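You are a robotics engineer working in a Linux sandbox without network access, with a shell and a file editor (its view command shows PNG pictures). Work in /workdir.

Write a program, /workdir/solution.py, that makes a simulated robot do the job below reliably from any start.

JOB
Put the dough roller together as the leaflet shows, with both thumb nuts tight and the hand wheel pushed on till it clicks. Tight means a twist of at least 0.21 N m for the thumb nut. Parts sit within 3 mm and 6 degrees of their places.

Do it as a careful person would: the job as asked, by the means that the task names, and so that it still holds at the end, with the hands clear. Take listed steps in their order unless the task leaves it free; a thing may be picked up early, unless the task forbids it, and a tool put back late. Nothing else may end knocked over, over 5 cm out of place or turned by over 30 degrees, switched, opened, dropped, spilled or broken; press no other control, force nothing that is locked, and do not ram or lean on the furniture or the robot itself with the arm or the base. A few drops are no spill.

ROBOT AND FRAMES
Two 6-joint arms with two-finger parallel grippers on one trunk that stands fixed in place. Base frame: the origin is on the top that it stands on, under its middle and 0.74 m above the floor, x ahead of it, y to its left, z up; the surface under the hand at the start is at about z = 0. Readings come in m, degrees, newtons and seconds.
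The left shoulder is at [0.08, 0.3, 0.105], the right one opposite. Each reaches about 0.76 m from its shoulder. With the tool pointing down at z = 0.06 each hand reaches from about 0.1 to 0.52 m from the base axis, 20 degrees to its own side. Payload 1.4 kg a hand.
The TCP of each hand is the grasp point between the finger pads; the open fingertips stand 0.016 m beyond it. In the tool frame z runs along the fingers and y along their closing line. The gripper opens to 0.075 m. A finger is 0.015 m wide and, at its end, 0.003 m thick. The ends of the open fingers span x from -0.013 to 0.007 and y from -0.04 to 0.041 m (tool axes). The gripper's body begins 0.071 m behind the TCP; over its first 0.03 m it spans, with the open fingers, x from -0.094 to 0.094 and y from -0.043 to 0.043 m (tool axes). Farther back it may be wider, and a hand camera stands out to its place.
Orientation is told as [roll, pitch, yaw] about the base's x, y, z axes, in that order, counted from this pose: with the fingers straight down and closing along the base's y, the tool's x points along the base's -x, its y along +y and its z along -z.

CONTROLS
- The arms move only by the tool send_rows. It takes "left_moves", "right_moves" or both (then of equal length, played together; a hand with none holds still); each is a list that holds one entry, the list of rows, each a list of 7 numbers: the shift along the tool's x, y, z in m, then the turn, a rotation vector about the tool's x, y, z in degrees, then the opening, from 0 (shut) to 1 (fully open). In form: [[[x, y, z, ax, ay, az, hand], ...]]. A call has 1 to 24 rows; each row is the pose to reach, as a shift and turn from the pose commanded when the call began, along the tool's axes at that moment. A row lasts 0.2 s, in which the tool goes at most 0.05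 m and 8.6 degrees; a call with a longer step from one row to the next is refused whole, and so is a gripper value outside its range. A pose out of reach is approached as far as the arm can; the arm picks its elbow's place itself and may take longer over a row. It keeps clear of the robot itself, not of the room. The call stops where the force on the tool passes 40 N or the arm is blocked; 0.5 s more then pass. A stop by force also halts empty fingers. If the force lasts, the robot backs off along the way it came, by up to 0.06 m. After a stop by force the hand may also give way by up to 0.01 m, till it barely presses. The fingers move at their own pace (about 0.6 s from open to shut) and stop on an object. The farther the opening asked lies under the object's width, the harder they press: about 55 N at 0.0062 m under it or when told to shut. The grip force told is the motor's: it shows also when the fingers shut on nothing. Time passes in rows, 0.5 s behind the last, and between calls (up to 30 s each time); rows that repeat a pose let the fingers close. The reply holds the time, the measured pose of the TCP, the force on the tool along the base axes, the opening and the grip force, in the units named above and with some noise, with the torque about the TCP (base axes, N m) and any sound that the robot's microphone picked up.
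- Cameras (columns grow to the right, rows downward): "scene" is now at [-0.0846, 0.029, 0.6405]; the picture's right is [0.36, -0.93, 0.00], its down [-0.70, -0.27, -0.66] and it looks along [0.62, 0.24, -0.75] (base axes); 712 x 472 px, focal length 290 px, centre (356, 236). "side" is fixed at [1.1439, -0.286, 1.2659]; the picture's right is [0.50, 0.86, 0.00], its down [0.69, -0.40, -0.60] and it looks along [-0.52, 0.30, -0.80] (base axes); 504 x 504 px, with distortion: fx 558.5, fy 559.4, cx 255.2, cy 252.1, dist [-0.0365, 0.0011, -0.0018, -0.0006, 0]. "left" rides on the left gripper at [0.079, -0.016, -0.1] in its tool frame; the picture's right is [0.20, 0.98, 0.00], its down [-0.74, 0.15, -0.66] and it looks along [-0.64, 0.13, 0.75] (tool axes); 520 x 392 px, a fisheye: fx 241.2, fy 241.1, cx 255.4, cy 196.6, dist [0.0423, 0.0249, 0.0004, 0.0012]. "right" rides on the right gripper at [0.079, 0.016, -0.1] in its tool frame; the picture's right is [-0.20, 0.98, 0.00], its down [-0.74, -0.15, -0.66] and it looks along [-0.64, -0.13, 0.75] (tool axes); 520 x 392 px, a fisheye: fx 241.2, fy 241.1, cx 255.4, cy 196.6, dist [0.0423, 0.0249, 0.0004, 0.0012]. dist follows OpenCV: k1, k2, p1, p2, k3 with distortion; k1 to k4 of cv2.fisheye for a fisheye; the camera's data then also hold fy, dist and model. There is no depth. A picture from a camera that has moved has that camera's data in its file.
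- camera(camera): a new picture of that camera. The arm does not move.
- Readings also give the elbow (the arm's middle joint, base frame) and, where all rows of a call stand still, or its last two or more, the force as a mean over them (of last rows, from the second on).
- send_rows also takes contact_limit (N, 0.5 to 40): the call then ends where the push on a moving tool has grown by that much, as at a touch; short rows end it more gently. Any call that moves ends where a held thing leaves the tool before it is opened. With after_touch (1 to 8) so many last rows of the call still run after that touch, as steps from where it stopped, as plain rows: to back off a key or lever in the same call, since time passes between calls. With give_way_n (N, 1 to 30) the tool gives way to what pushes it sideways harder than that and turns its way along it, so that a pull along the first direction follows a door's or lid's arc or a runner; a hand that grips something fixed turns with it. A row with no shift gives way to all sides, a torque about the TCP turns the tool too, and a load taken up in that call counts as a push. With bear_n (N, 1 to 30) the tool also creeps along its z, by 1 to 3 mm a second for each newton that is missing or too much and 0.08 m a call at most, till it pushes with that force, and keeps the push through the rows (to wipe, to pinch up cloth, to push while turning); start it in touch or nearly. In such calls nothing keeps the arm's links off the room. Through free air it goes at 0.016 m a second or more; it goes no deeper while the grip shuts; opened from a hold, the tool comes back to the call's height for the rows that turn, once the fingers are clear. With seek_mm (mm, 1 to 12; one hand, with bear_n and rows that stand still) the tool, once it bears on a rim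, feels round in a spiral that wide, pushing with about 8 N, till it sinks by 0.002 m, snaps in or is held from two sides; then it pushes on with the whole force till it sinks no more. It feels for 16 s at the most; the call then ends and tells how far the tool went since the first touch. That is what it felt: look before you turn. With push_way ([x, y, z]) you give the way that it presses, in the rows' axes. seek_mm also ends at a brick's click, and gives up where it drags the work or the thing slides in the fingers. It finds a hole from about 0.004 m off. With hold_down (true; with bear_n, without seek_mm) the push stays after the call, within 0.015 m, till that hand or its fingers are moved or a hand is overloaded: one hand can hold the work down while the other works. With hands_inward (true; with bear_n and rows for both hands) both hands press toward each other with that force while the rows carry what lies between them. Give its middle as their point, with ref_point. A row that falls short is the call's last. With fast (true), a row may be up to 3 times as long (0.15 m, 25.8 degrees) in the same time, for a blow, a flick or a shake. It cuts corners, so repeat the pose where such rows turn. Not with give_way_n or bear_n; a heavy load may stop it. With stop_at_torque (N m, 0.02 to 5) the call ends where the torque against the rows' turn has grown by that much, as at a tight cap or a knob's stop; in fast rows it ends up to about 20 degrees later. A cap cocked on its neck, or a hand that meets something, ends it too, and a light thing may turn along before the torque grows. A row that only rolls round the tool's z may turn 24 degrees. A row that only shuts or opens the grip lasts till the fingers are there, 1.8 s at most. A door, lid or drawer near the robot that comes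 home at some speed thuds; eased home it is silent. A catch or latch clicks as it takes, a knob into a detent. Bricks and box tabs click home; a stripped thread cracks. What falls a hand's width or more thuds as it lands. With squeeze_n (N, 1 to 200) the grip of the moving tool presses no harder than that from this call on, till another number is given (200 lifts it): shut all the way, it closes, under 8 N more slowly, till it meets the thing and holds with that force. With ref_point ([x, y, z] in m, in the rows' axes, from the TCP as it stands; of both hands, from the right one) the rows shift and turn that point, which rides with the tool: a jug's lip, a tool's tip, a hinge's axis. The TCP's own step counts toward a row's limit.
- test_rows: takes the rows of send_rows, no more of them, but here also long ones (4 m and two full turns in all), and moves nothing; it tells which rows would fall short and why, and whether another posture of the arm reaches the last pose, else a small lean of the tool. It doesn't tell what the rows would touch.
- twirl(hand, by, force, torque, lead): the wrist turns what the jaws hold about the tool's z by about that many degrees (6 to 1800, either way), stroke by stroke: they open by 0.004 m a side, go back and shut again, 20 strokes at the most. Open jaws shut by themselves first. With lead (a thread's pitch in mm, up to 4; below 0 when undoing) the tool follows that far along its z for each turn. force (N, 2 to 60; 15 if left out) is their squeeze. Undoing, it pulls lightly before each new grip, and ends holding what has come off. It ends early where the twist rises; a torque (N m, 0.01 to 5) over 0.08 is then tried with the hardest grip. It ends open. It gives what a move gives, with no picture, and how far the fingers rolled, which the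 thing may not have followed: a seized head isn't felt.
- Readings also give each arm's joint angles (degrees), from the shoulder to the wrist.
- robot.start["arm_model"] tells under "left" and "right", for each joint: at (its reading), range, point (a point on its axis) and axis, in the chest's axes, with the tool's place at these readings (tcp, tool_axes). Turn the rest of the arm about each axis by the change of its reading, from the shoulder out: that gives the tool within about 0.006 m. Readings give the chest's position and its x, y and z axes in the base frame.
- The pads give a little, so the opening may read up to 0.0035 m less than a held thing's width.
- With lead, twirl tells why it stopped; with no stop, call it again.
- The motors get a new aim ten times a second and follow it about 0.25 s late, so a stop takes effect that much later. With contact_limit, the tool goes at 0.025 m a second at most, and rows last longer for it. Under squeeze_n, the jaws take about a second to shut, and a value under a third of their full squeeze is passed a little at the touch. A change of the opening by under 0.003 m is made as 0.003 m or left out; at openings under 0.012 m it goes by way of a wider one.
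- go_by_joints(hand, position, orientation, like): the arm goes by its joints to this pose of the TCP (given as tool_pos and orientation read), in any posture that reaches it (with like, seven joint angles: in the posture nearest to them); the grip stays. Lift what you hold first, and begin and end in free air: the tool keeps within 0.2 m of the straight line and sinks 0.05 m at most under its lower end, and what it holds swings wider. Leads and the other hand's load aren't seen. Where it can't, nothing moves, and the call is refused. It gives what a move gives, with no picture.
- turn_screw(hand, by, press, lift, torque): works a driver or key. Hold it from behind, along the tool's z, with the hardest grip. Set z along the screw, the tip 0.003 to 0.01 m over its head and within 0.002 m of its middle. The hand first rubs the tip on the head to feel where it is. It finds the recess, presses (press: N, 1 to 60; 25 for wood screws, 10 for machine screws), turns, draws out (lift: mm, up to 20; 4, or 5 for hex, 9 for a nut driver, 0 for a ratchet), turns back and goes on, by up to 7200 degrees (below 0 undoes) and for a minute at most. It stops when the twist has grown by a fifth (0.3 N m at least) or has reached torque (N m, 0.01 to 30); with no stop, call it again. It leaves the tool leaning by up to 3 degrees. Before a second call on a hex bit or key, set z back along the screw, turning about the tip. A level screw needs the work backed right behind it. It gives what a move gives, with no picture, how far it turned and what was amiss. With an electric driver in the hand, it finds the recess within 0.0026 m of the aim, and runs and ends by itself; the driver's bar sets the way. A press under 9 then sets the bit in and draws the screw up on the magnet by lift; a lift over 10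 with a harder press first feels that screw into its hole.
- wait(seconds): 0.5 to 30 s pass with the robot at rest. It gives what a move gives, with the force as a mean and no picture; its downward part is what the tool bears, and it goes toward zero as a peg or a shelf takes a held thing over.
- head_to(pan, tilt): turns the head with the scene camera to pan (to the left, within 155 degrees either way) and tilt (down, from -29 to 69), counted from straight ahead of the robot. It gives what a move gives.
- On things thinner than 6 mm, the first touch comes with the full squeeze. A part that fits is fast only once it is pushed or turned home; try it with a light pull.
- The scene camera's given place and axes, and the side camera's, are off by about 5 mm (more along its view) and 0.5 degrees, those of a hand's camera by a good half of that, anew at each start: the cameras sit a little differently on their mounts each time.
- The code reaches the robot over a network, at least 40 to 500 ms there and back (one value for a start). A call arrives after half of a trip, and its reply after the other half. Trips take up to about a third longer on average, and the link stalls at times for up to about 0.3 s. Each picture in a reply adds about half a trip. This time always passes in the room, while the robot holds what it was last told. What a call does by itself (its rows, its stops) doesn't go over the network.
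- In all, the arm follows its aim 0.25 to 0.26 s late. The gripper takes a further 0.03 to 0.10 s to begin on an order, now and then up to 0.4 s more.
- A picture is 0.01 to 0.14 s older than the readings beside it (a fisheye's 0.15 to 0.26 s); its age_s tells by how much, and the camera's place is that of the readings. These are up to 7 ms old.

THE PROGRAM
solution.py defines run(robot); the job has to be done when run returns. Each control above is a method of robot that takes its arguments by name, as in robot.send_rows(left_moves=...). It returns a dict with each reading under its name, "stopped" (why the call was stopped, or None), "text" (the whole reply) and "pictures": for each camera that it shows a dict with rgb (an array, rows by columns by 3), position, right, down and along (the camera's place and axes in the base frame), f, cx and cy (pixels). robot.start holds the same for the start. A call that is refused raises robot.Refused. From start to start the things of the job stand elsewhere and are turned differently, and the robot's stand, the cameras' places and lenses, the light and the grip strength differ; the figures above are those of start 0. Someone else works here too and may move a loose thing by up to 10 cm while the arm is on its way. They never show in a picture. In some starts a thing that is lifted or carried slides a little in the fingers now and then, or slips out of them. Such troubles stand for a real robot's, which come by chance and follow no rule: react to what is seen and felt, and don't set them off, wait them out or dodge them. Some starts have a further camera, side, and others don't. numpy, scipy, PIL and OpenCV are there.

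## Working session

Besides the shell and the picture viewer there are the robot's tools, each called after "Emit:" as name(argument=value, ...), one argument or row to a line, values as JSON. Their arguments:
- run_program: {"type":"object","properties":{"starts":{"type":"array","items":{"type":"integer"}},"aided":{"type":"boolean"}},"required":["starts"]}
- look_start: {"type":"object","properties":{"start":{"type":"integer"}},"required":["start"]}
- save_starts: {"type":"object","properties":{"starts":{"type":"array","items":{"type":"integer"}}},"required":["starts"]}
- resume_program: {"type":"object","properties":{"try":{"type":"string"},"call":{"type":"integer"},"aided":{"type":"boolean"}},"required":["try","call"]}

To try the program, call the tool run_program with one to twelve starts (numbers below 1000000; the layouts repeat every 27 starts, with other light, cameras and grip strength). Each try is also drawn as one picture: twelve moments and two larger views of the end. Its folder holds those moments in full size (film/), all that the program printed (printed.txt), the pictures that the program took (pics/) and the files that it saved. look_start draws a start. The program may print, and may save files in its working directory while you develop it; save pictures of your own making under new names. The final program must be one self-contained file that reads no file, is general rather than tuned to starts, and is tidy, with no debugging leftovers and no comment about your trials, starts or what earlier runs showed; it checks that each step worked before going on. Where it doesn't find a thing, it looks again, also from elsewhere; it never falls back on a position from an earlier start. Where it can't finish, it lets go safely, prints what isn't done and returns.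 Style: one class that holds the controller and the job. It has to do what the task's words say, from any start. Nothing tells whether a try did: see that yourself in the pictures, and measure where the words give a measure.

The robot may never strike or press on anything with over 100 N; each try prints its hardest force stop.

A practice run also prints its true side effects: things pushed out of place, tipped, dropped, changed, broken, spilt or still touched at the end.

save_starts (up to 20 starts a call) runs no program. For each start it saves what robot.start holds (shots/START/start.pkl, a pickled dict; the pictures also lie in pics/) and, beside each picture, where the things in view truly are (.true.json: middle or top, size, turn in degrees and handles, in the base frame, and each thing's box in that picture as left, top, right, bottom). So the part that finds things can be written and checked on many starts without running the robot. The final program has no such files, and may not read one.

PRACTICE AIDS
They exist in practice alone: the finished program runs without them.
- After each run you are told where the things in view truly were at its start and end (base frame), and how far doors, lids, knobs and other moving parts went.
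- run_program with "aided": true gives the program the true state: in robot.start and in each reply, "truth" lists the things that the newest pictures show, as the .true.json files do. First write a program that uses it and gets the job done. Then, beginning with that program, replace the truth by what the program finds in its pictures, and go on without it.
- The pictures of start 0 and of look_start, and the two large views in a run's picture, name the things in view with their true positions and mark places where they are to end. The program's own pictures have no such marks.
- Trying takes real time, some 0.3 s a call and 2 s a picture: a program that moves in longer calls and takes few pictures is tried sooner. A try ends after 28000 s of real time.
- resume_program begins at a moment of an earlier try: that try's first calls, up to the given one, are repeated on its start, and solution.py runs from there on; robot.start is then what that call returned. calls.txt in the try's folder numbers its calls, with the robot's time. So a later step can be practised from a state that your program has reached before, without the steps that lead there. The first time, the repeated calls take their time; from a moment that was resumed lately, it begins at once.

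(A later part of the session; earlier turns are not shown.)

```bash
cd /workdir && ls src dev tmp | head -150 && cat src/f_control.py
```

```text
dev:
arm0.py
ba.py
base.py
build.py
crop.py
crop2.py
drops.py
e1.py
e2.py
e3.py
e4.py
ed.py
fake.py
harness.py
jd.py
lib.py
log.sh
mframe.py
mont.py
mparts.py
mscene.py
probe2.py
probe3.py
replay.py
s_drop.py
s_flip.py
set027.py
top.py
vis.py

src:
a_geom.py
b_shape.py
c_models.py
d_vision.py
e_hand.py
f_control.py
g_job.py
h_work.py

tmp:
a.jpg
a.png
a0.png
a1.py
a2.py
a3.py
a4.py
a5.py
a6.py
a9.png
all.py
asm.pkl
b.png
b7.py
ba.py
bound.pkl
cases.pkl
d1.py
e1.py
e10.py
e11.py
e2.py
e3.py
e4.py
e5.py
e6.py
e7.py
e8.py
e9.py
fing.pkl
frame.pkl
frames.pkl
k7.py
lay0.png
lay1.png
m.jpg
m.png
m2.png
nuts.pkl
o1
o1.txt
o2
o2.txt
p1.py
p1.txt
p2.py
p2.txt
p3.py
p4.py
p5.py
p6.py
p7.py
p8.py
p9.py
probe.pkl
probe2.pkl
r1.py
r1a.txt
r1b.txt
rep0.pkl
rep1.pkl
rep13.pkl
rep15.pkl
rep25.pkl
rep4.pkl
rep7.pkl
rep8.pkl
s1.py
s2.py
s_lost.py
sheet0.png
sheet1.png
sheet2.png
src_025
src_027
src_031
src_036
src_037
src_038
src_v1
t1.py
t10.py
t11.py
t12.py
t13.py
t14.py
t15.py
t16.py
t2.py
t3.py
t4.py
t5.py
t6.py
t7.py
t8.py
t9.py
tins.pkl
u1.py
u10.py
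u10b.py
u11.py
u12.py
u13.py
u14.py
u15.py
u16.py
u17.py
# ---------------------------------------------------------------- the controller and the job

PLAY = rad([0.5, 1.1, 1.0, 1.2, 1.1, 0.8])          # how far a joint's aim must lead before friction lets it go
SCATTER = rad([0.15, 0.2, 0.3, 0.15, 0.1, 0.1])     # how exactly a joint then stops
STIFFNESS = np.array([80.0, 80, 80, 10, 10, 10])    # N m per radian
STEADY = np.r_[rad([1.5, 1.2, 1.2, 3.5, 2, 2]), 0.006, 0.006]   # how far an arm's joints and its foot may be off
PASSING = np.r_[[0.0015] * 3, rad([0.35] * 3)]                  # and its tool on top of that, anew in each posture
LIFT, UNFOLD = np.array([0.0, -1, 0, 0, 0, 0]), np.array([0.0, 0, -1, 0, 0, 0])
TOUCH, GRIP_PLAY, NARROW, MARGIN, HOVER = 0.0015, 0.0035, 0.012, 0.02, 0.045
STROKE_STEP = 7.0                                   # degrees between the grasps round a nut
TWIST, WRIST_DRAG = 0.45, 0.25                      # N m: what a nut is given, and what friction adds to the reading


class Assembler:
    def __init__(self, robot):
        self.robot = robot
        self.arms = [Record(name=name, side=side, held=None, failed=[], looked=[], opening=FULL_OPENING, lead=np.array([-PLAY, PLAY]),
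                            error=np.zeros(14), doubt=np.diag(np.r_[STEADY, PASSING] ** 2), sighted=np.zeros(6))
                     for name, side in (("left", 1), ("right", -1))]
        self.things, self.fitted, self.fixtures, self.mistaken = [], [], [], []
        self.frame, self.built, self.places, self.upset = None, SHAPES["frame"], PLACES, set()
        self.snapped = self.blocked = False
        self.take(robot.start)

    # ------------------------------------------------------------ where the arms are
    # A posture holds the joints as the motors read them. `error` is what the cameras show them to be off by.

    def take(self, reply):
        self.reply = reply
        self.snapped |= "snap" in reply.get("text", "")
        for arm in self.arms:
            R = Rotation.from_euler("xyz", reply[arm.name + "_orientation"], degrees=True).as_matrix() @ DOWN
            arm.q, arm.width = inverse(arm.side, pose(R, reply[arm.name + "_tool_pos"])), reply[arm.name + "_width"]

    def tool(self, arm, q=None):
        T = forward(arm.side, (arm.q if q is None else q) + arm.error[:6])[0]
        return shift([*arm.error[6:8], 0]) @ T @ twist(arm.error[8:])

    def posture(self, arm, T):
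        return inverse(arm.side, shift([*-arm.error[6:8], 0]) @ T @ twist(-arm.error[8:])) - arm.error[:6]

    def motion(self, arm, point, q=None):
        """How each joint moves and turns a point that rides with the tool."""
        return jacobian(arm.side, (arm.q if q is None else q) + arm.error[:6], point - [*arm.error[6:8], 0])

    def balls(self, arm, q, width):
        T, points, axes = forward(arm.side, q + arm.error[:6])
        hand = hand_balls(arm.side, width)
        P = apply(T @ twist(arm.error[8:]), hand[..., :3])
        hand = np.concatenate([P, 0 * P[..., :1] + hand[..., 3:]], -1)
        return np.concatenate([hand, link_balls(points, axes)], -2) + [*arm.error[6:8], 0, 0]

    def obstacles(self, without=None):
        return self.fixtures + [(SHAPES[t.kind], t.pose) for t in self.things + self.fitted
                                if t is not without and not any(t is arm.held for arm in self.arms)]

    def room(self, arm, q, width, without=None, floor=-0.006):
        """For each posture, how far the arm and what it holds stay from everything else."""
        balls, hand = self.balls(arm, q, width), hand_balls(arm.side, width)
        T, points, axes = forward(arm.side, q)
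        rooms = [((points[..., 4, :] - points[..., 0, :]) * np.cross(axes[..., 1, :], Z)).sum(-1) - 0.06,
                 room_at_bases(apply(T, hand[..., :3]), hand[..., 3])]
        if arm.held and arm.held is not without:
            P, links = SHAPES[arm.held.kind].P, link_balls(points, axes)[..., :10, None, :]
            P = apply(self.tool(arm, q) @ arm.held.grip, P[::len(P) // 250 + 1])
            rooms += [room_at_bases(P, -0.02), (norm(P[..., None, ::3, :] - links[..., :3], axis=-1) - links[..., 3]).min((-1, -2))]
            balls = np.concatenate([balls, np.concatenate([P, 0 * P[..., :1]], -1)], -2)
        rooms.append(room_for(balls[..., :3], balls[..., 3], self.obstacles(without)))
        return np.minimum(np.min(rooms, 0), (balls[..., 2] - 1.25 * balls[..., 3]).min(-1) - floor)

    # ------------------------------------------------------------ moving

    def bend(self, arm, q, force, point):
        """How far the aim must lie beyond a posture for this force at a point."""
        return np.asarray(force) @ self.motion(arm, point, q)[:3] / STIFFNESS

    def sag(self, arm, q):
        if not arm.held:
            return 0 * q
        return self.bend(arm, q, 9.8 * HANDLING[arm.held.kind].mass * Z, (self.tool(arm, q) @ arm.held.grip)[:3, 3])

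    def rest(self, arm, q):
        """The aim at which no joint wants to leave a posture."""
        return q + arm.lead.mean(0) + self.sag(arm, q)

    def anchor(self, arm):
        """Sets the aim anew where the arm stands, or just above if that is refused, since rows count from the aim."""
        for lift in np.arange(0, 0.2, 0.02):
            arm.aim = np.clip(self.rest(arm, arm.q) + lift * (LIFT + UNFOLD), LOW + 0.01, HIGH - 0.01)
            T, like = forward(arm.side, arm.aim)[0], np.array(self.reply[arm.name + "_joint angles"])
            like[[1, 3, 4]] = np.degrees(arm.aim[1:4])
            with suppress(self.robot.Refused):
                return self.take(self.robot.go_by_joints(
                    hand=arm.name, position=T[:3, 3].tolist(), like=like.tolist(),
                    orientation=Rotation.from_matrix(T[:3, :3] @ DOWN).as_euler("xyz", degrees=True).tolist()))
        raise RuntimeError(f"the {arm.name} arm is stuck")

    def play(self, arm, aims, pace=1.0, **options):
        """Leads the arm's aim through these joint angles. False if something stopped it."""
        rows = [arm.aim]
        for aim in np.clip(aims, LOW + 0.002, HIGH - 0.002):
            T = forward(arm.side, np.linspace(rows[-1], aim, 9))[0]
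            steps = gap(T[:-1], T[1:])
            count = 8 * max(norm(steps[:, :3], axis=1).max() / 0.047, norm(steps[:, 3:], axis=1).max() / rad(8.2),
                            np.abs(aim - rows[-1]).max() / rad(80)) / pace
            rows += list(np.linspace(rows[-1], aim, int(count) + 2)[1:])
        for first in range(1, len(rows), 24):
            part = np.array(rows[first - 1:first + 24])
            T = forward(arm.side, part)[0]
            steps = gap(np.eye(4), inv(T[0]) @ T[1:])
            moves = np.column_stack([steps[:, :3], np.degrees(steps[:, 3:]), [arm.opening / FULL_OPENING] * len(steps)])
            self.take(self.robot.send_rows(**{arm.name + "_moves": [moves.tolist()]}, **options))
            arm.aim, self.blocked = part[-1], bool(self.reply["stopped"])
            stopped = self.blocked or "out of reach" in self.reply["text"] or rad(self.reply[arm.name + "_joint angles"][3]) < CRANK
            for each in self.arms if stopped else ():
                self.anchor(each)
            self.mind_grip(arm)
            if stopped:
                return False
        return True

    def mind_grip(self, arm):
        """Breaks off what is being done if the fingers no longer have their part."""
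        if arm.held and arm.width < arm.held.width - GRIP_PLAY:
            arm.held.pose = self.tool(arm) @ arm.held.grip
            self.lose(arm.held)
            arm.held = None
            raise InterruptedError("a part was lost")

    def follow(self, arm, path, pace=1.0, pause=0, relax=True, free=True):
        """Goes through postures, leading each joint by its play, and relaxes at the end."""
        aims, last, way = [], arm.q, np.zeros(6)
        for q in path:
            before, way = way, np.where(np.abs(q - last) > rad(0.03), np.sign(q - last), 0)
            lead = arm.lead.mean(0) + way * (arm.lead[1] - arm.lead[0]) / 2
            if (way != before).any() and (pause or not aims):
                aims.append(last + lead + self.sag(arm, last))
            aims += [q + lead + self.sag(arm, q)] * (1 + pause)
            last, run = q, np.abs(q - last)
        aims += [aims[-1]] * (3 - pause) + [self.rest(arm, last)] * relax
        arrived = self.play(arm, aims, pace)
        if arrived and free:
            miss = np.clip(last - arm.q, -0.025, 0.025) * (run > rad(0.6)) * (0.2 if run.max() < rad(25) else 0.07)
            arm.lead = np.clip(arm.lead + miss * [1 + (way < 0), 1 + (way > 0)], [-2.6 * PLAY, 0.1 * PLAY], [-0.1 * PLAY, 2.6 * PLAY])
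        return arrived

    def glide(self, arm, T, pace=0.5, **options):
        """Takes the tool straight to a pose."""
        start = self.tool(arm)
        path = self.posture(arm, between(start, T, int(norm(T[:3, 3] - start[:3, 3]) / 0.02) + 1))
        return self.follow(arm, path, pace, **options)

    def trim(self, arm, T, point, tolerance, tries=3):
        """Brings the tool to a pose with as few joints as will do. `point` (tool frame) is what has to be right.

        Friction allows no small steps, so a joint takes a run-up for them. True if the tool had to be moved."""
        scale = 1 / np.sqrt(np.diag(tolerance))
        for done in range(tries):
            here = self.tool(arm) @ shift(point)
            miss = gap(here, T @ shift(point)) * scale
            J, options = self.motion(arm, here[:3, 3]) * scale[:, None], []
            for used in np.array(list(product((False, True), repeat=6))):
                change = np.zeros(6)
                change[used] = np.linalg.solve(J[:, used].T @ J[:, used] + 400 * np.eye(used.sum()), J[:, used].T @ miss)
                change = np.clip(arm.q + change, LOW + 0.02, HIGH - 0.02) * used - arm.q * used
                options.append((norm(miss - J @ change) ** 2 + norm(J * SCATTER * used) ** 2 + 0.5 * used.any(), change))
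            change = min(options, key=lambda option: option[0])[1]
            if np.abs(miss).max() < 1 or not change.any():
                return done > 0
            run_up = -np.sign(change) * rad(0.8) * (np.abs(change) < rad(0.7))
            if not self.follow(arm, [arm.q + run_up] * int(run_up.any()) + [arm.q + change], pause=1):
                break
        return True

    def route(self, arm, goal):
        """Postures that lead to the goal clear of everything: straight, over the top, or by a detour."""
        start, random, floors = arm.q, np.random.default_rng(0), np.array([[0], [0.028]])
        ends = self.room(arm, np.array([start, goal]), arm.opening, floor=floors)
        ups = [(q, LIFT if q[1] > 0.15 or q[2] < 1.1 else UNFOLD) for q in (start, goal)]

        def shortfall(path):
            q = np.vstack([np.linspace(a, b, int(np.abs(b - a).max() / 0.025) + 2) for a, b in zip([start] + path, path)])
            P = self.tool(arm, q)[:, :3, 3]
            gone = np.r_[0, np.cumsum(norm(np.diff(P, axis=0), axis=1))]
            need = np.minimum(MARGIN, np.minimum(ends[:, :1] + 0.15 * gone, ends[:, 1:] + 0.15 * (gone[-1] - gone)) - 0.002)
            return (need - self.room(arm, q, arm.opening, floor=floors)).max()

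        def routes():
            yield [goal]
            for lifts in sorted(product(range(5), repeat=2), key=sum)[1:]:
                yield [q + rad(10) * lift * up for (q, up), lift in zip(ups, lifts) if lift] + [goal]
            for lift, tuck in product((0.05, 0.3), ([-40, 115, 85], [-65, 110, 85])):
                first, second = (np.r_[q[0], rad(tuck), q[4:]] for q in (start, goal))
                yield [start + lift * LIFT, first, second, goal + lift * LIFT, goal]
            for _ in range(150):
                via = [q + random.uniform(5, 35) * rad(up + random.normal(size=6) * [0.3, 0.2, 0.5, 0.7, 0.5, 0.7]) for q, up in ups]
                yield [np.clip(q, LOW + 0.05, HIGH - 0.05) for q in via] + [goal]

        best = (np.inf, None)
        for count, path in enumerate(routes()):
            best = min(best, (shortfall(path), path), key=lambda option: option[0])
            if best[0] <= (0.003 if count > 28 else 0):
                break
        return best[1]

    def back_off(self, arm):
        """Moves the arm a little, to where it has the most room."""
        steps = rad(5) * np.array(list(product([0], *[(-2, -1, 0, 1, 2)] * 3, [0], [0])))
        ways = np.clip(arm.q + np.multiply.outer([0.3, 1], steps), LOW + 0.03, HIGH - 0.03)
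        room = self.room(arm, ways, arm.opening).sum(0) - 0.01 * norm(steps, axis=1)
        self.follow(arm, [ways[1, room.argmax()]])

    def move(self, arm, goal):
        """Goes to a posture by a free route. False if it doesn't get there."""
        for _ in range(3):
            if np.abs(arm.q - goal).max() > 0.06 and not self.follow(arm, self.route(arm, np.clip(goal, LOW, HIGH)), pause=1):
                if self.blocked:
                    return False
                if np.abs(arm.q - goal).max() < 0.15:
                    break
                self.back_off(arm)
        return np.abs(arm.q - goal).max() < 0.15

    def travel(self, arm, goal):
        """The same, once the other arm is out of the way."""
        other = self.arms[arm is self.arms[0]]
        aside = other.q[0] * other.side > 1.2 and self.tool(other)[2, 3] > 0.18
        return (aside or self.move(other, rad([100 * other.side, 20, 62, 80, 0, 0]))) and self.move(arm, goal)

    def parked(self, arm, heading=75):
        return rad([heading * arm.side, -15, 95, 82, 0, 0])

    def set_fingers(self, arm, opening):
        arm.opening = min(opening, FULL_OPENING)
        self.play(arm, [arm.aim] * 2)

    def relax(self, arm):
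        self.play(arm, [self.rest(arm, arm.q)])

    def rise(self, arm, height, way=Z):
        """Moves the tool straight up, or as nearly so as the joints allow."""
        if not self.glide(arm, shift(height * way) @ self.tool(arm)):
            self.follow(arm, [arm.q + LIFT * height / 0.4], 0.5)

    # ------------------------------------------------------------ looking

    def look(self, arm):
        return self.hand_view(arm, self.robot.camera(camera=arm.name)["pictures"][arm.name])

    def hand_view(self, arm, picture):
        view = view_of(picture)
        hide_hand(view, arm.side, arm.width, arm.mount)
        view.pose, view.tints = self.tool(arm) @ arm.mount, tints_of(view)
        return view

    def look_round(self, pan, tilt):
        self.take(self.robot.head_to(pan=pan, tilt=tilt))
        return self.robot.camera(camera="scene")["pictures"]["scene"]

    def scene_view(self, picture):
        view = view_of(picture)
        for arm in self.arms:
            hide_balls(view, self.balls(arm, arm.q, arm.width))
        view.tints = tints_of(view)
        return view

    def screens(self, arm, view, without):
        """What may hide a thing in this view, in the camera's frame."""
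        eye = inv(view.pose)
        screens = [(shape, eye @ T) for shape, T in self.obstacles() if T is not without and shape is not SHAPES["leaflet"]]
        return screens + ([(SHAPES[arm.held.kind], inv(arm.mount) @ arm.held.grip)] if arm and arm.held else [])

    def sight(self, arm, view, shape, T, doubt, enough):
        """Fits a thing that stands at about T, and learns from it how far the arm's readings are off."""
        keep = np.r_[[1] * 8, [np.exp(-4 * norm(arm.q - arm.sighted) ** 2)] * 6]
        arm.doubt = np.outer(keep, keep) * arm.doubt + np.diag((1.1 - keep ** 2) * np.r_[0.03 * STEADY, PASSING] ** 2)
        arm.error, arm.sighted = keep * arm.error, arm.q
        view.pose = self.tool(arm) @ arm.mount
        steady = np.kron(np.eye(2), T[:3, :3].T) @ np.column_stack([self.motion(arm, T[:3, 3]), np.eye(6)[:, :2]])
        H = -np.hstack([steady, adjoint(inv(T) @ self.tool(arm))])
        expected, spread = inv(view.pose) @ T, H @ arm.doubt @ H.T + doubt
        found = seek(view, shape, expected, spread, self.screens(arm, view, T))
        if found.quality < enough or found.support < 25:
            return None
        gain = arm.doubt @ H.T @ np.linalg.inv(spread)
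        arm.error = arm.error + gain @ gap(np.eye(4), inv(expected) @ found.pose)
        arm.doubt = arm.doubt - gain @ (spread - np.linalg.inv(found.information + np.linalg.inv(spread))) @ gain.T
        view.pose = self.tool(arm) @ arm.mount
        return view.pose @ found.pose

    def sight_frame(self, arm, view):
        self.sight(arm, view, self.built, self.frame, variance(0.05, 0.05, 0.05, 0.01, 0.01, 0.01), 0.55)

    def sight_held(self, arm, view):
        """Finds how the held part sits in the fingers."""
        close = Record(**vars(view) | {"free": view.whole, "sees": lambda P: past_fingers(apply(arm.mount, P), arm.mount[:3, 3], arm.width)})
        others, carry = [(other, inv(view.pose) @ T) for other, T in self.obstacles()], adjoint(inv(arm.held.grip))
        found = seek(close, SHAPES[arm.held.kind], inv(arm.mount) @ arm.held.grip, carry @ HANDLING[arm.held.kind].slip @ carry.T, others)
        if found.quality > 0.53:
            arm.held.grip = arm.mount @ found.pose

    def outlook(self, arm, tools, point, thing):
        """How steeply the hand's camera looks down on a point from each tool pose: a sine, or -1 if something is in between."""
        rays = (tools @ arm.mount)[:, :3, 3] - point
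        P = apply(inv(tools), point[None])[:, 0]
        right, down, along = apply(inv(arm.mount), P).T
        clear = past_fingers(P, arm.mount[:3, 3], FULL_OPENING) & (np.abs(right) < 1.2 * along) & (np.abs(down + 0.17 * along) < 0.6 * along)
        for shape, T in self.obstacles(thing):
            clear &= ray_hits(shape, apply(inv(T), point), rays @ T[:3, :3]).min(1) > 1
        return np.where(clear, unit(rays)[:, 2], -1)

    def look_at(self, thing):
        """Takes a hand to where its camera has a good view of a thing's place. Gives that arm."""
        point = apply(thing.pose, SHAPES[thing.kind].centre) + 0.015 * Z
        tools, merits = shift(point) @ VANTAGES, []
        for arm in self.arms:
            far = norm((tools @ arm.mount)[:, :3, 3] - point, axis=1)
            outlook = 5 * self.outlook(arm, tools, point, thing) - 15 * far - 3 * likeness(tools, arm.looked)
            few = np.argsort(-outlook - self.ease(arm, tools))[:300]
            merit = outlook[few] + self.merit(arm, tools[few], FULL_OPENING, None, -0.012)
            merits.append((merit.max(), arm, tools[few[merit.argmax()]]))
        merit, arm, tool = max(merits, key=lambda way: way[0])
        if np.isfinite(merit):
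            arm.opening = FULL_OPENING
            self.travel(arm, self.posture(arm, tool))
            arm.looked.append(tool)
        return arm
```

```bash
cd /workdir && cat src/a_geom.py && cat src/e_hand.py
```

```text
"""Puts the dough roller together as its leaflet shows.

Every part is found by fitting its edge model to a picture. The hand's camera sees the held
part and the frame together, so a part is lined up by sight and then let down by feel.
Lengths are in metres and angles in radians, except in the models, which are in millimetres.
"""
from contextlib import suppress
from itertools import product
from types import SimpleNamespace as Record

import cv2
import numpy as np
from scipy.spatial import Delaunay
from scipy.spatial.transform import Rotation

rad, norm = np.radians, np.linalg.norm
X, Y, Z = AXES = np.eye(3)
CORNERS = np.array(list(product((-1, 1), repeat=3)))
DOWN = np.diag([-1.0, 1.0, -1.0])


# ---------------------------------------------------------------- poses

def unit(v):
    return v / (norm(v, axis=-1, keepdims=True) + 1e-12)


def rot(vector):
    return Rotation.from_rotvec(np.array(vector, float)).as_matrix()


def rotvec(R):
    return Rotation.from_matrix(np.array(R, float)).as_rotvec()


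def pose(R=AXES, p=(0, 0, 0)):
    T = np.zeros(np.broadcast_shapes(np.shape(R)[:-2], np.shape(p)[:-1]) + (4, 4))
    T[..., :3, :3], T[..., :3, 3], T[..., 3, 3] = R, p, 1
    return T


def shift(p):
    return pose(AXES, p)


def planar(x, y, yaw, z=0.0):
    return pose(rot(np.multiply.outer(yaw, Z)), np.stack(np.broadcast_arrays(x, y, z), -1))


def inv(T):
    R = np.swapaxes(T[..., :3, :3], -1, -2)
    return pose(R, -(R @ T[..., :3, 3:])[..., 0])


def apply(T, P):
    return np.asarray(P) @ np.swapaxes(T[..., :3, :3], -1, -2) + (T[..., None, :3, 3] if T.ndim > 2 else T[:3, 3])


def twist(d):
    return pose(rot(d[3:]), d[:3])


def adjoint(T):
    """Carries a twist from a pose's own frame to the outer one."""
    carry = np.kron(np.eye(2), T[:3, :3])
    carry[:3, 3:] = np.cross(T[:3, 3], T[:3, :3].T).T
    return carry


def turned(axis, degrees):
    return pose(rot(np.outer(rad(degrees), axis)))


def gap(A, B):
    """The shift and turn from pose A to pose B, along the outer axes."""
    return np.concatenate([B[..., :3, 3] - A[..., :3, 3],
                           rotvec(B[..., :3, :3] @ np.swapaxes(A[..., :3, :3], -1, -2))], -1)


def likeness(poses, others):
    """For each pose, how many of the others are about the same."""
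    return sum(np.exp(-4 * (((poses - T) * [1, 1, 1, 10]) ** 2).sum((-1, -2))) for T in others)


def between(A, B, count):
    d = np.outer(np.arange(1, count + 1) / count, gap(A, B))
    return pose(rot(d[:, 3:]) @ A[:3, :3], A[:3, 3] + d[:, :3])


def yaw_of(T):
    return np.arctan2(T[..., 1, 0] - T[..., 0, 1], T[..., 0, 0] + T[..., 1, 1])


def wrap(angle, period=2 * np.pi):
    return (angle + period / 2) % period - period / 2


# ---------------------------------------------------------------- the arm's kinematics
# Joints: heading, shoulder, elbow, wrist pitch, wrist yaw, roll. `side` is 1 on the left, -1 on the right.
# The elbow is kept a little bent: once it has swung through its straight position (CRANK), rows don't bring it back.

UPPER, FORE, CRANK, WRIST = 0.264, np.hypot(0.245, 0.06), np.arctan2(0.06, 0.245), 0.074
SHOULDER = np.array([0.02, 0.105])
TOOL = np.array([0.044, 0.0, 0.1663])
LOW, HIGH = rad([-148, -88, 23, -88, -88, -118]), rad([148, 118, 175, 88, 88, 118])


def arm_base(side):
    return np.array([0.06, 0.3 * side, 0.0])


def forward(side, q):
    """The tool's pose, a point on each joint's axis, and these axes."""
    q = np.asarray(q, float)
    zero = 0 * q[..., 0]
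    out = np.stack([np.cos(q[..., 0]), np.sin(q[..., 0]), zero], -1)
    across = np.cross(Z, out)
    pitch = np.cumsum(q[..., 1:4], -1)[..., None]
    points = [arm_base(side) + 0 * out, arm_base(side) + SHOULDER[0] * out + SHOULDER[1] * Z]
    for length, angle in zip((UPPER, FORE, WRIST), np.moveaxis(pitch, -2, 0) - np.reshape([0, CRANK, 0], (3,) + (1,) * q.ndim)):
        link = np.sin(angle) * out + np.cos(angle) * Z
        points.append(points[-1] + length * link)
    hinge = np.cross(link, across)
    yaw, roll = q[..., 4:5], q[..., 5:6]
    z = np.cos(yaw) * link + np.sin(yaw) * across
    x = np.sin(roll) * np.cross(hinge, z) - np.cos(roll) * hinge
    R = np.stack([x, np.cross(z, x), z], -1)
    return (pose(R, points[-1] + R @ TOOL), np.stack(points + points[-1:], -2),
            np.stack([Z + 0 * out, across, across, across, hinge, z], -2))


def jacobian(side, q, point=None):
    T, points, axes = forward(side, q)
    return np.vstack([np.cross(axes, (T[:3, 3] if point is None else point) - points).T, axes.T])


def inverse(side, T):
    """Joint angles for tool poses. Toward a pose beyond its length the arm is stretched out."""
    x, z = T[..., :3, 0], T[..., :3, 2]
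    w = T[..., :3, 3] - T[..., :3, :3] @ TOOL - arm_base(side)
    heading = np.arctan2(w[..., 1], w[..., 0])
    out = unit(w * [1, 1, 0])
    across = np.cross(Z, out)
    pitch = np.pi - np.arctan2((z * out).sum(-1), -z[..., 2])
    hinge = -np.cos(pitch)[..., None] * out + np.sin(pitch)[..., None] * Z
    roll = np.arctan2((x * np.cross(hinge, z)).sum(-1), -(x * hinge).sum(-1))
    r = (w * out).sum(-1) - SHOULDER[0] - WRIST * np.sin(pitch)
    h = w[..., 2] - SHOULDER[1] - WRIST * np.cos(pitch)
    cos = (r * r + h * h - UPPER ** 2 - FORE ** 2) / (2 * UPPER * FORE)
    bend = np.arccos(np.clip(cos, -1, np.cos(LOW[2] - CRANK)))
    shoulder = np.arctan2(r, h) - np.arctan2(FORE * np.sin(bend), UPPER + FORE * np.cos(bend))
    return np.stack([heading, shoulder, bend + CRANK, wrap(pitch - shoulder - bend - CRANK),
                     np.arcsin(np.clip((z * across).sum(-1), -1, 1)), roll], -1)


# ---------------------------------------------------------------- the hand's bulk, and ways to hold things

def hand_balls(side, width):
    """Rows of place (tool frame) and radius that fill the hand."""
    rows = [(x, y, -85.5, 14.5) for x, y in product(np.linspace(-80, -7, 6), np.linspace(-29, 29, 5))]
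    for t in np.linspace(0, 1, 9):
        rows += [(-89 + 91 * t, y, -76, 5) for y in (-38, 38)] + [(x, -38 + 76 * t, -76, 5) for x in (-89, 2)]
    rows += [(-44, 0, z, 30) for z in (-120, -145)] + [(89, -18 * side, -112, 20)] + [(x, 0, -135, 14) for x in (0, 30, 60)]
    fingers = []
    for z, r in ((13.5, 2), (9, 2), (4.5, 2.2), (0, 2.4), (-6, 3), (-13, 3.8), (-22, 5.5), (-33, 8), (-46, 11), (-60, 12)):
        far = np.interp(-z, [-15.3, 2, 33, 58], [-6, -23, -58, -94])
        fingers += [(x, s * r, z, r) for x in np.linspace(7 - r, far + r, 6) for s in (-1, 1)]
    opening = np.vstack([np.zeros((len(rows), 4)), np.sign(fingers) * [0, 0.5, 0, 0]])
    return np.array(rows + fingers) / 1e3 + np.multiply.outer(width, opening)


def link_balls(points, axes):
    """Balls along the upper arm, the forearm, the wrist and the motor that stands out from it."""
    balls, points = [], points + 0.078 * axes[..., 4:5, :] * (np.arange(6) == 5)[:, None]
    for first, radius, count in ((1, 0.045, 7), (2, 0.04, 8), (3, 0.04, 3), (4, 0.036, 3)):
        share = np.linspace(0, 1, count)[:, None]
        P = points[..., first, None, :] * (1 - share) + points[..., first + 1, None, :] * share
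        balls.append(np.concatenate([P, 0 * P[..., :1] + radius], -1))
    return np.concatenate(balls, -2)


def room_for(P, radius, obstacles, enough=0.03):
    """The least distance of each set of balls from the obstacles, which are (shape, pose)."""
    radius, flat = np.broadcast_to(radius, P.shape[:-1]).ravel(), P.reshape(-1, 3).T.copy()
    room = np.full(len(radius), enough)
    for shape, T in obstacles:
        middle, half = apply(T, shape.centre), np.abs(T[:3, :3]) @ shape.extent + enough
        near = np.flatnonzero(flat[2] - radius < middle[2] + half[2])
        for k in (0, 1):
            near = near[np.abs(flat[k, near] - middle[k]) - radius[near] < half[k]]
        if len(near):
            room[near] = np.minimum(room[near], distance(shape, apply(inv(T), flat[:, near].T)) - radius[near])
    return room.reshape(P.shape[:-1]).min(-1)


def room_at_bases(P, radius):
    """The least distance of each set of balls from the space that the robot keeps free round its arms' feet.

    The robot stops short of that space by itself, so a little way into it counts for less."""
    P = np.abs(np.stack([P[..., 0], np.abs(P[..., 1]), P[..., 2]], -1) - arm_base(1))
    foot, column = (norm(np.maximum(P - core, 0), axis=-1) for core in ([0.017, 0.091, 0.039], [0, 0, 0.13]))
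    room = (np.minimum(foot - 0.036, column - 0.07) - radius).min(-1)
    return room + 0.8 * np.clip(-room, 0, 0.007)


TIP = np.array([0.001, 0, 0.012])


def holds(points, headings, leans, best_lean=None, tilts=(0,), tip=TIP):
    """Tool poses in a part's frame with the fingertips at these points (mm), and how awkward each is."""
    rows = np.array([(*p, h, lean, t) for p, h, lean, t in product(points, headings, leans, tilts)])
    R = Rotation.from_euler("ZXY", rows[:, [3, 5, 4]] * [1, 1, -1], degrees=True).as_matrix() @ DOWN
    slant = 0 if best_lean is None else rows[:, 4] - best_lean
    return pose(R, rows[:, :3] / 1e3 - R @ tip), (slant / 50) ** 2 + (rows[:, 5] / 40) ** 2 + (rows[:, 1] / 45) ** 2


def handling(grasps, width, entry, turns, above=None, fall=0, loose=0, span=0, way=Z, mass=0.0, turn_cost=0.0,
             skews=(0,), tilts=(0,), tolerance=(0.6, 0.6, 2.5, 2, 2, 1.5), slip=(2.5, 1, 2.5, 1.5, 4, 1.5), vague=1.6):
    """How a kind of part is held (`width`) and where it begins to engage (`entry`, along `way` from its seat).

    `turns` are the ways round in which it may go in, `fall` is how far it may slide home by itself, and `loose`
    how far from home it then stays. It engages `span` to either side of its middle. In a tight place the fingers
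    may come askew or tilted, since they right the part as they close. `slip` is how far it may shift in the fingers,
    and `vague` how far its sighted place may be off."""
    return Record(grasps=grasps[0], cost=grasps[1], width=(width + np.zeros(len(grasps[0]))) / 1e3, entry=entry / 1e3, above=(above or entry + 28) / 1e3,
                  fall=fall / 1e3, loose=loose / 1e3, ends=np.outer([-span, span], Y) / 1e3, way=way, mass=mass, turns=turns,
                  turn_cost=turn_cost + np.zeros(len(turns)), skews=list(product(skews, tilts)), tolerance=variance(*tolerance),
                  slip=variance(*slip), vague=vague / 1e3)


def or_else(usual, spare):
    return np.concatenate([usual[0], spare[0]]), np.r_[usual[1], spare[1] + 4]


def block_holds(height, leans, best_lean=10):
    """Grasps across a block's width, or else along one of its flanges; and their widths."""
    grasps = or_else(holds([(0, 0, height)], (0, 180), leans, best_lean),
                     holds([(0, -9, height), (0, 9, height)], (90, 270), leans, best_lean))
    return grasps, np.abs(grasps[0][:, :2, 1]) @ [40.8, 25.4]


LEANS, HALF_TURN = range(-45, 51, 5), turned(Z, [0, 180])
NUT_RIM = (0, 0, 12)
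LOWER_AXIS = SLOT_FLOOR + BRASS_HEIGHT
UPPER_AXIS = LOWER_AXIS + BLUE_HEIGHT - 0.2
BLOCK = dict(turns=HALF_TURN, skews=(0, 15, -15, 30, -30), tilts=(0, 10, -10, 20, -20))
ROLLER = dict(grasps=holds([(0, 0, 0)], (-90, 90), LEANS, -15, range(-30, 31, 10), 0 * TIP), width=44, entry=9, span=CHEEK,
              mass=0.68, turns=turned(Y, range(-40, 41, 10)), turn_cost=(np.arange(-40, 41, 10) / 35) ** 2,
              tolerance=(0.8, 0.8, 2.5, 0.7, 6, 0.5))
HANDLING = {
    "bearing": handling(*block_holds(11, LEANS), entry=POST_TOP - SLOT_FLOOR, fall=45, mass=0.13, **BLOCK),
    "block": handling(*block_holds(30, LEANS), entry=POST_TOP - LOWER_AXIS, fall=20, mass=0.04, **BLOCK),
    "cap": handling(*block_holds(16, LEANS), entry=POST_TOP - UPPER_AXIS, fall=15, mass=0.13, **BLOCK),
    "drive roller": handling(above=POST_TOP - LOWER_AXIS + 20, **ROLLER),
    "upper roller": handling(above=POST_TOP - UPPER_AXIS + 25, **ROLLER),
    "bridge": handling(holds([(0, y, 13) for y in (0, 25, -25, 55, -55)], (-90, 90), LEANS, -15), 22, STUD_TOP - POST_TOP,
                       (turned(Y, [0, -4, -8])[:, None] @ HALF_TURN).reshape(-1, 4, 4), fall=6, span=CHEEK, mass=0.27,
                       turn_cost=np.repeat([0, 1.5, 4], 2), skews=(0, 15, -15, 30, -30), tolerance=(0.4, 0.4, 2, 0.7, 2, 0.2)),
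    "nut": handling(holds([NUT_RIM], range(0, 360, 20), range(0, 57, 4), 20), 31, STUD_TOP - NUT_SEAT,
                    turned(Z, range(0, 360, 20)), loose=7.5, tilts=(0, 15, -15), vague=3.6),
    "plate": handling(holds([(0, y, 7) for y in (0, 20, -20, 45, -45, 70, -70)], (-90, 90), LEANS, -15), 55,
                      REST_PIN_TOP - REST_TOP, (turned(Y, [0, 5, -2.5, -5])[:, None] @ HALF_TURN).reshape(-1, 4, 4), above=29, fall=9,
                      span=PLATE_Y, mass=0.08, turn_cost=np.repeat([0, 0.3, 0.1, 0.3], 2), skews=(0, 8, -8, 15, -15),
                      tilts=(0, 10, -10), tolerance=(0.5, 0.5, 2, 1, 2, 0.3)),
    "wheel": handling(or_else(holds([(-29, 0, 5)], (0,), range(10, 61, 5), 25), holds([(0, -26, 29)], (-90, 90), LEANS, 0, (0, 20, -20))),
                      16, 18, turned(Y, range(-40, 41, 10)), way=-Y, mass=0.19, slip=(4, 0.5, 4, 0.5, 4, 0.5), vague=3.3),
}

PLACES, HEADINGS = np.array(list(product(np.arange(0.12, 0.5, 0.04), np.arange(-0.3, 0.7, 0.04), [0]))), turned(Z, np.arange(16) * 22.5)
VANTAGES = holds([(x, y, z) for x, y in ((0, 0), (-50, 0), (0, 50), (0, -50), (50, 0)) for z in (55, 85, 120)],
                 range(0, 360, 30), (-20, 0, 20, 40), 0, (0, 25, -25, 45, -45))[0]

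# Ways to hold a block that has to be tipped over: from all round.
TIPPING = {kind: handling(*block_holds(1e3 * SHAPES[kind].centre[2], range(-180, 180, 9), None), 0, [], skews=(0, 15, -15), tilts=(0, 20, -20))
           for kind in BLOCKS}

# Ways to hold the bridge by its end, to swing it round on the table.
BRIDGE_END = np.concatenate([holds([(x, CHEEK, 6)], [heading], range(0, 46, 5))[0] for x, heading in ((-27, 0), (27, 180))])

# Look-alikes are sought together, and large things first.
ROLLERS, BUSHES = ("drive roller", "upper roller"), ("bearing", "cap")
STANDS = {"drive roller": "cradle", "upper roller": "cradle", "wheel": "stand"}
FAMILIES = [ROLLERS, ("wheel",), ("plate",), ("bridge",), ("block",), BUSHES, ("nut",)]


def lie_of(thing):
    """The way of resting on the table that is nearest to how a thing lies."""
    return max(LIES[thing.kind], key=lambda lie: lie[2, :3] @ thing.pose[2, :3])


def family_of(kind):
    return next(family for family in FAMILIES if kind in family)


# The leaflet's steps: a kind of part, and its seats in the frame.
STEPS = [(kind, [shift(np.array(seat) / 1e3) for seat in seats]) for kind, seats in (
    ("bearing", [(0, s * CHEEK, SLOT_FLOOR) for s in (1, -1)]),
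    ("drive roller", [(0, 0, LOWER_AXIS)]),
    ("block", [(0, s * CHEEK, LOWER_AXIS) for s in (1, -1)]),
    ("upper roller", [(0, 0, UPPER_AXIS)]),
    ("cap", [(0, s * CHEEK, UPPER_AXIS) for s in (1, -1)]),
    ("bridge", [(0, 0, POST_TOP)]),
    ("nut", [(STUD, s * CHEEK, NUT_SEAT) for s in (1, -1)]),
    ("plate", [(s * PLATE_X, 0, REST_TOP) for s in (1, -1)]),
    ("wheel", [(0, -147, LOWER_AXIS)]))]
```

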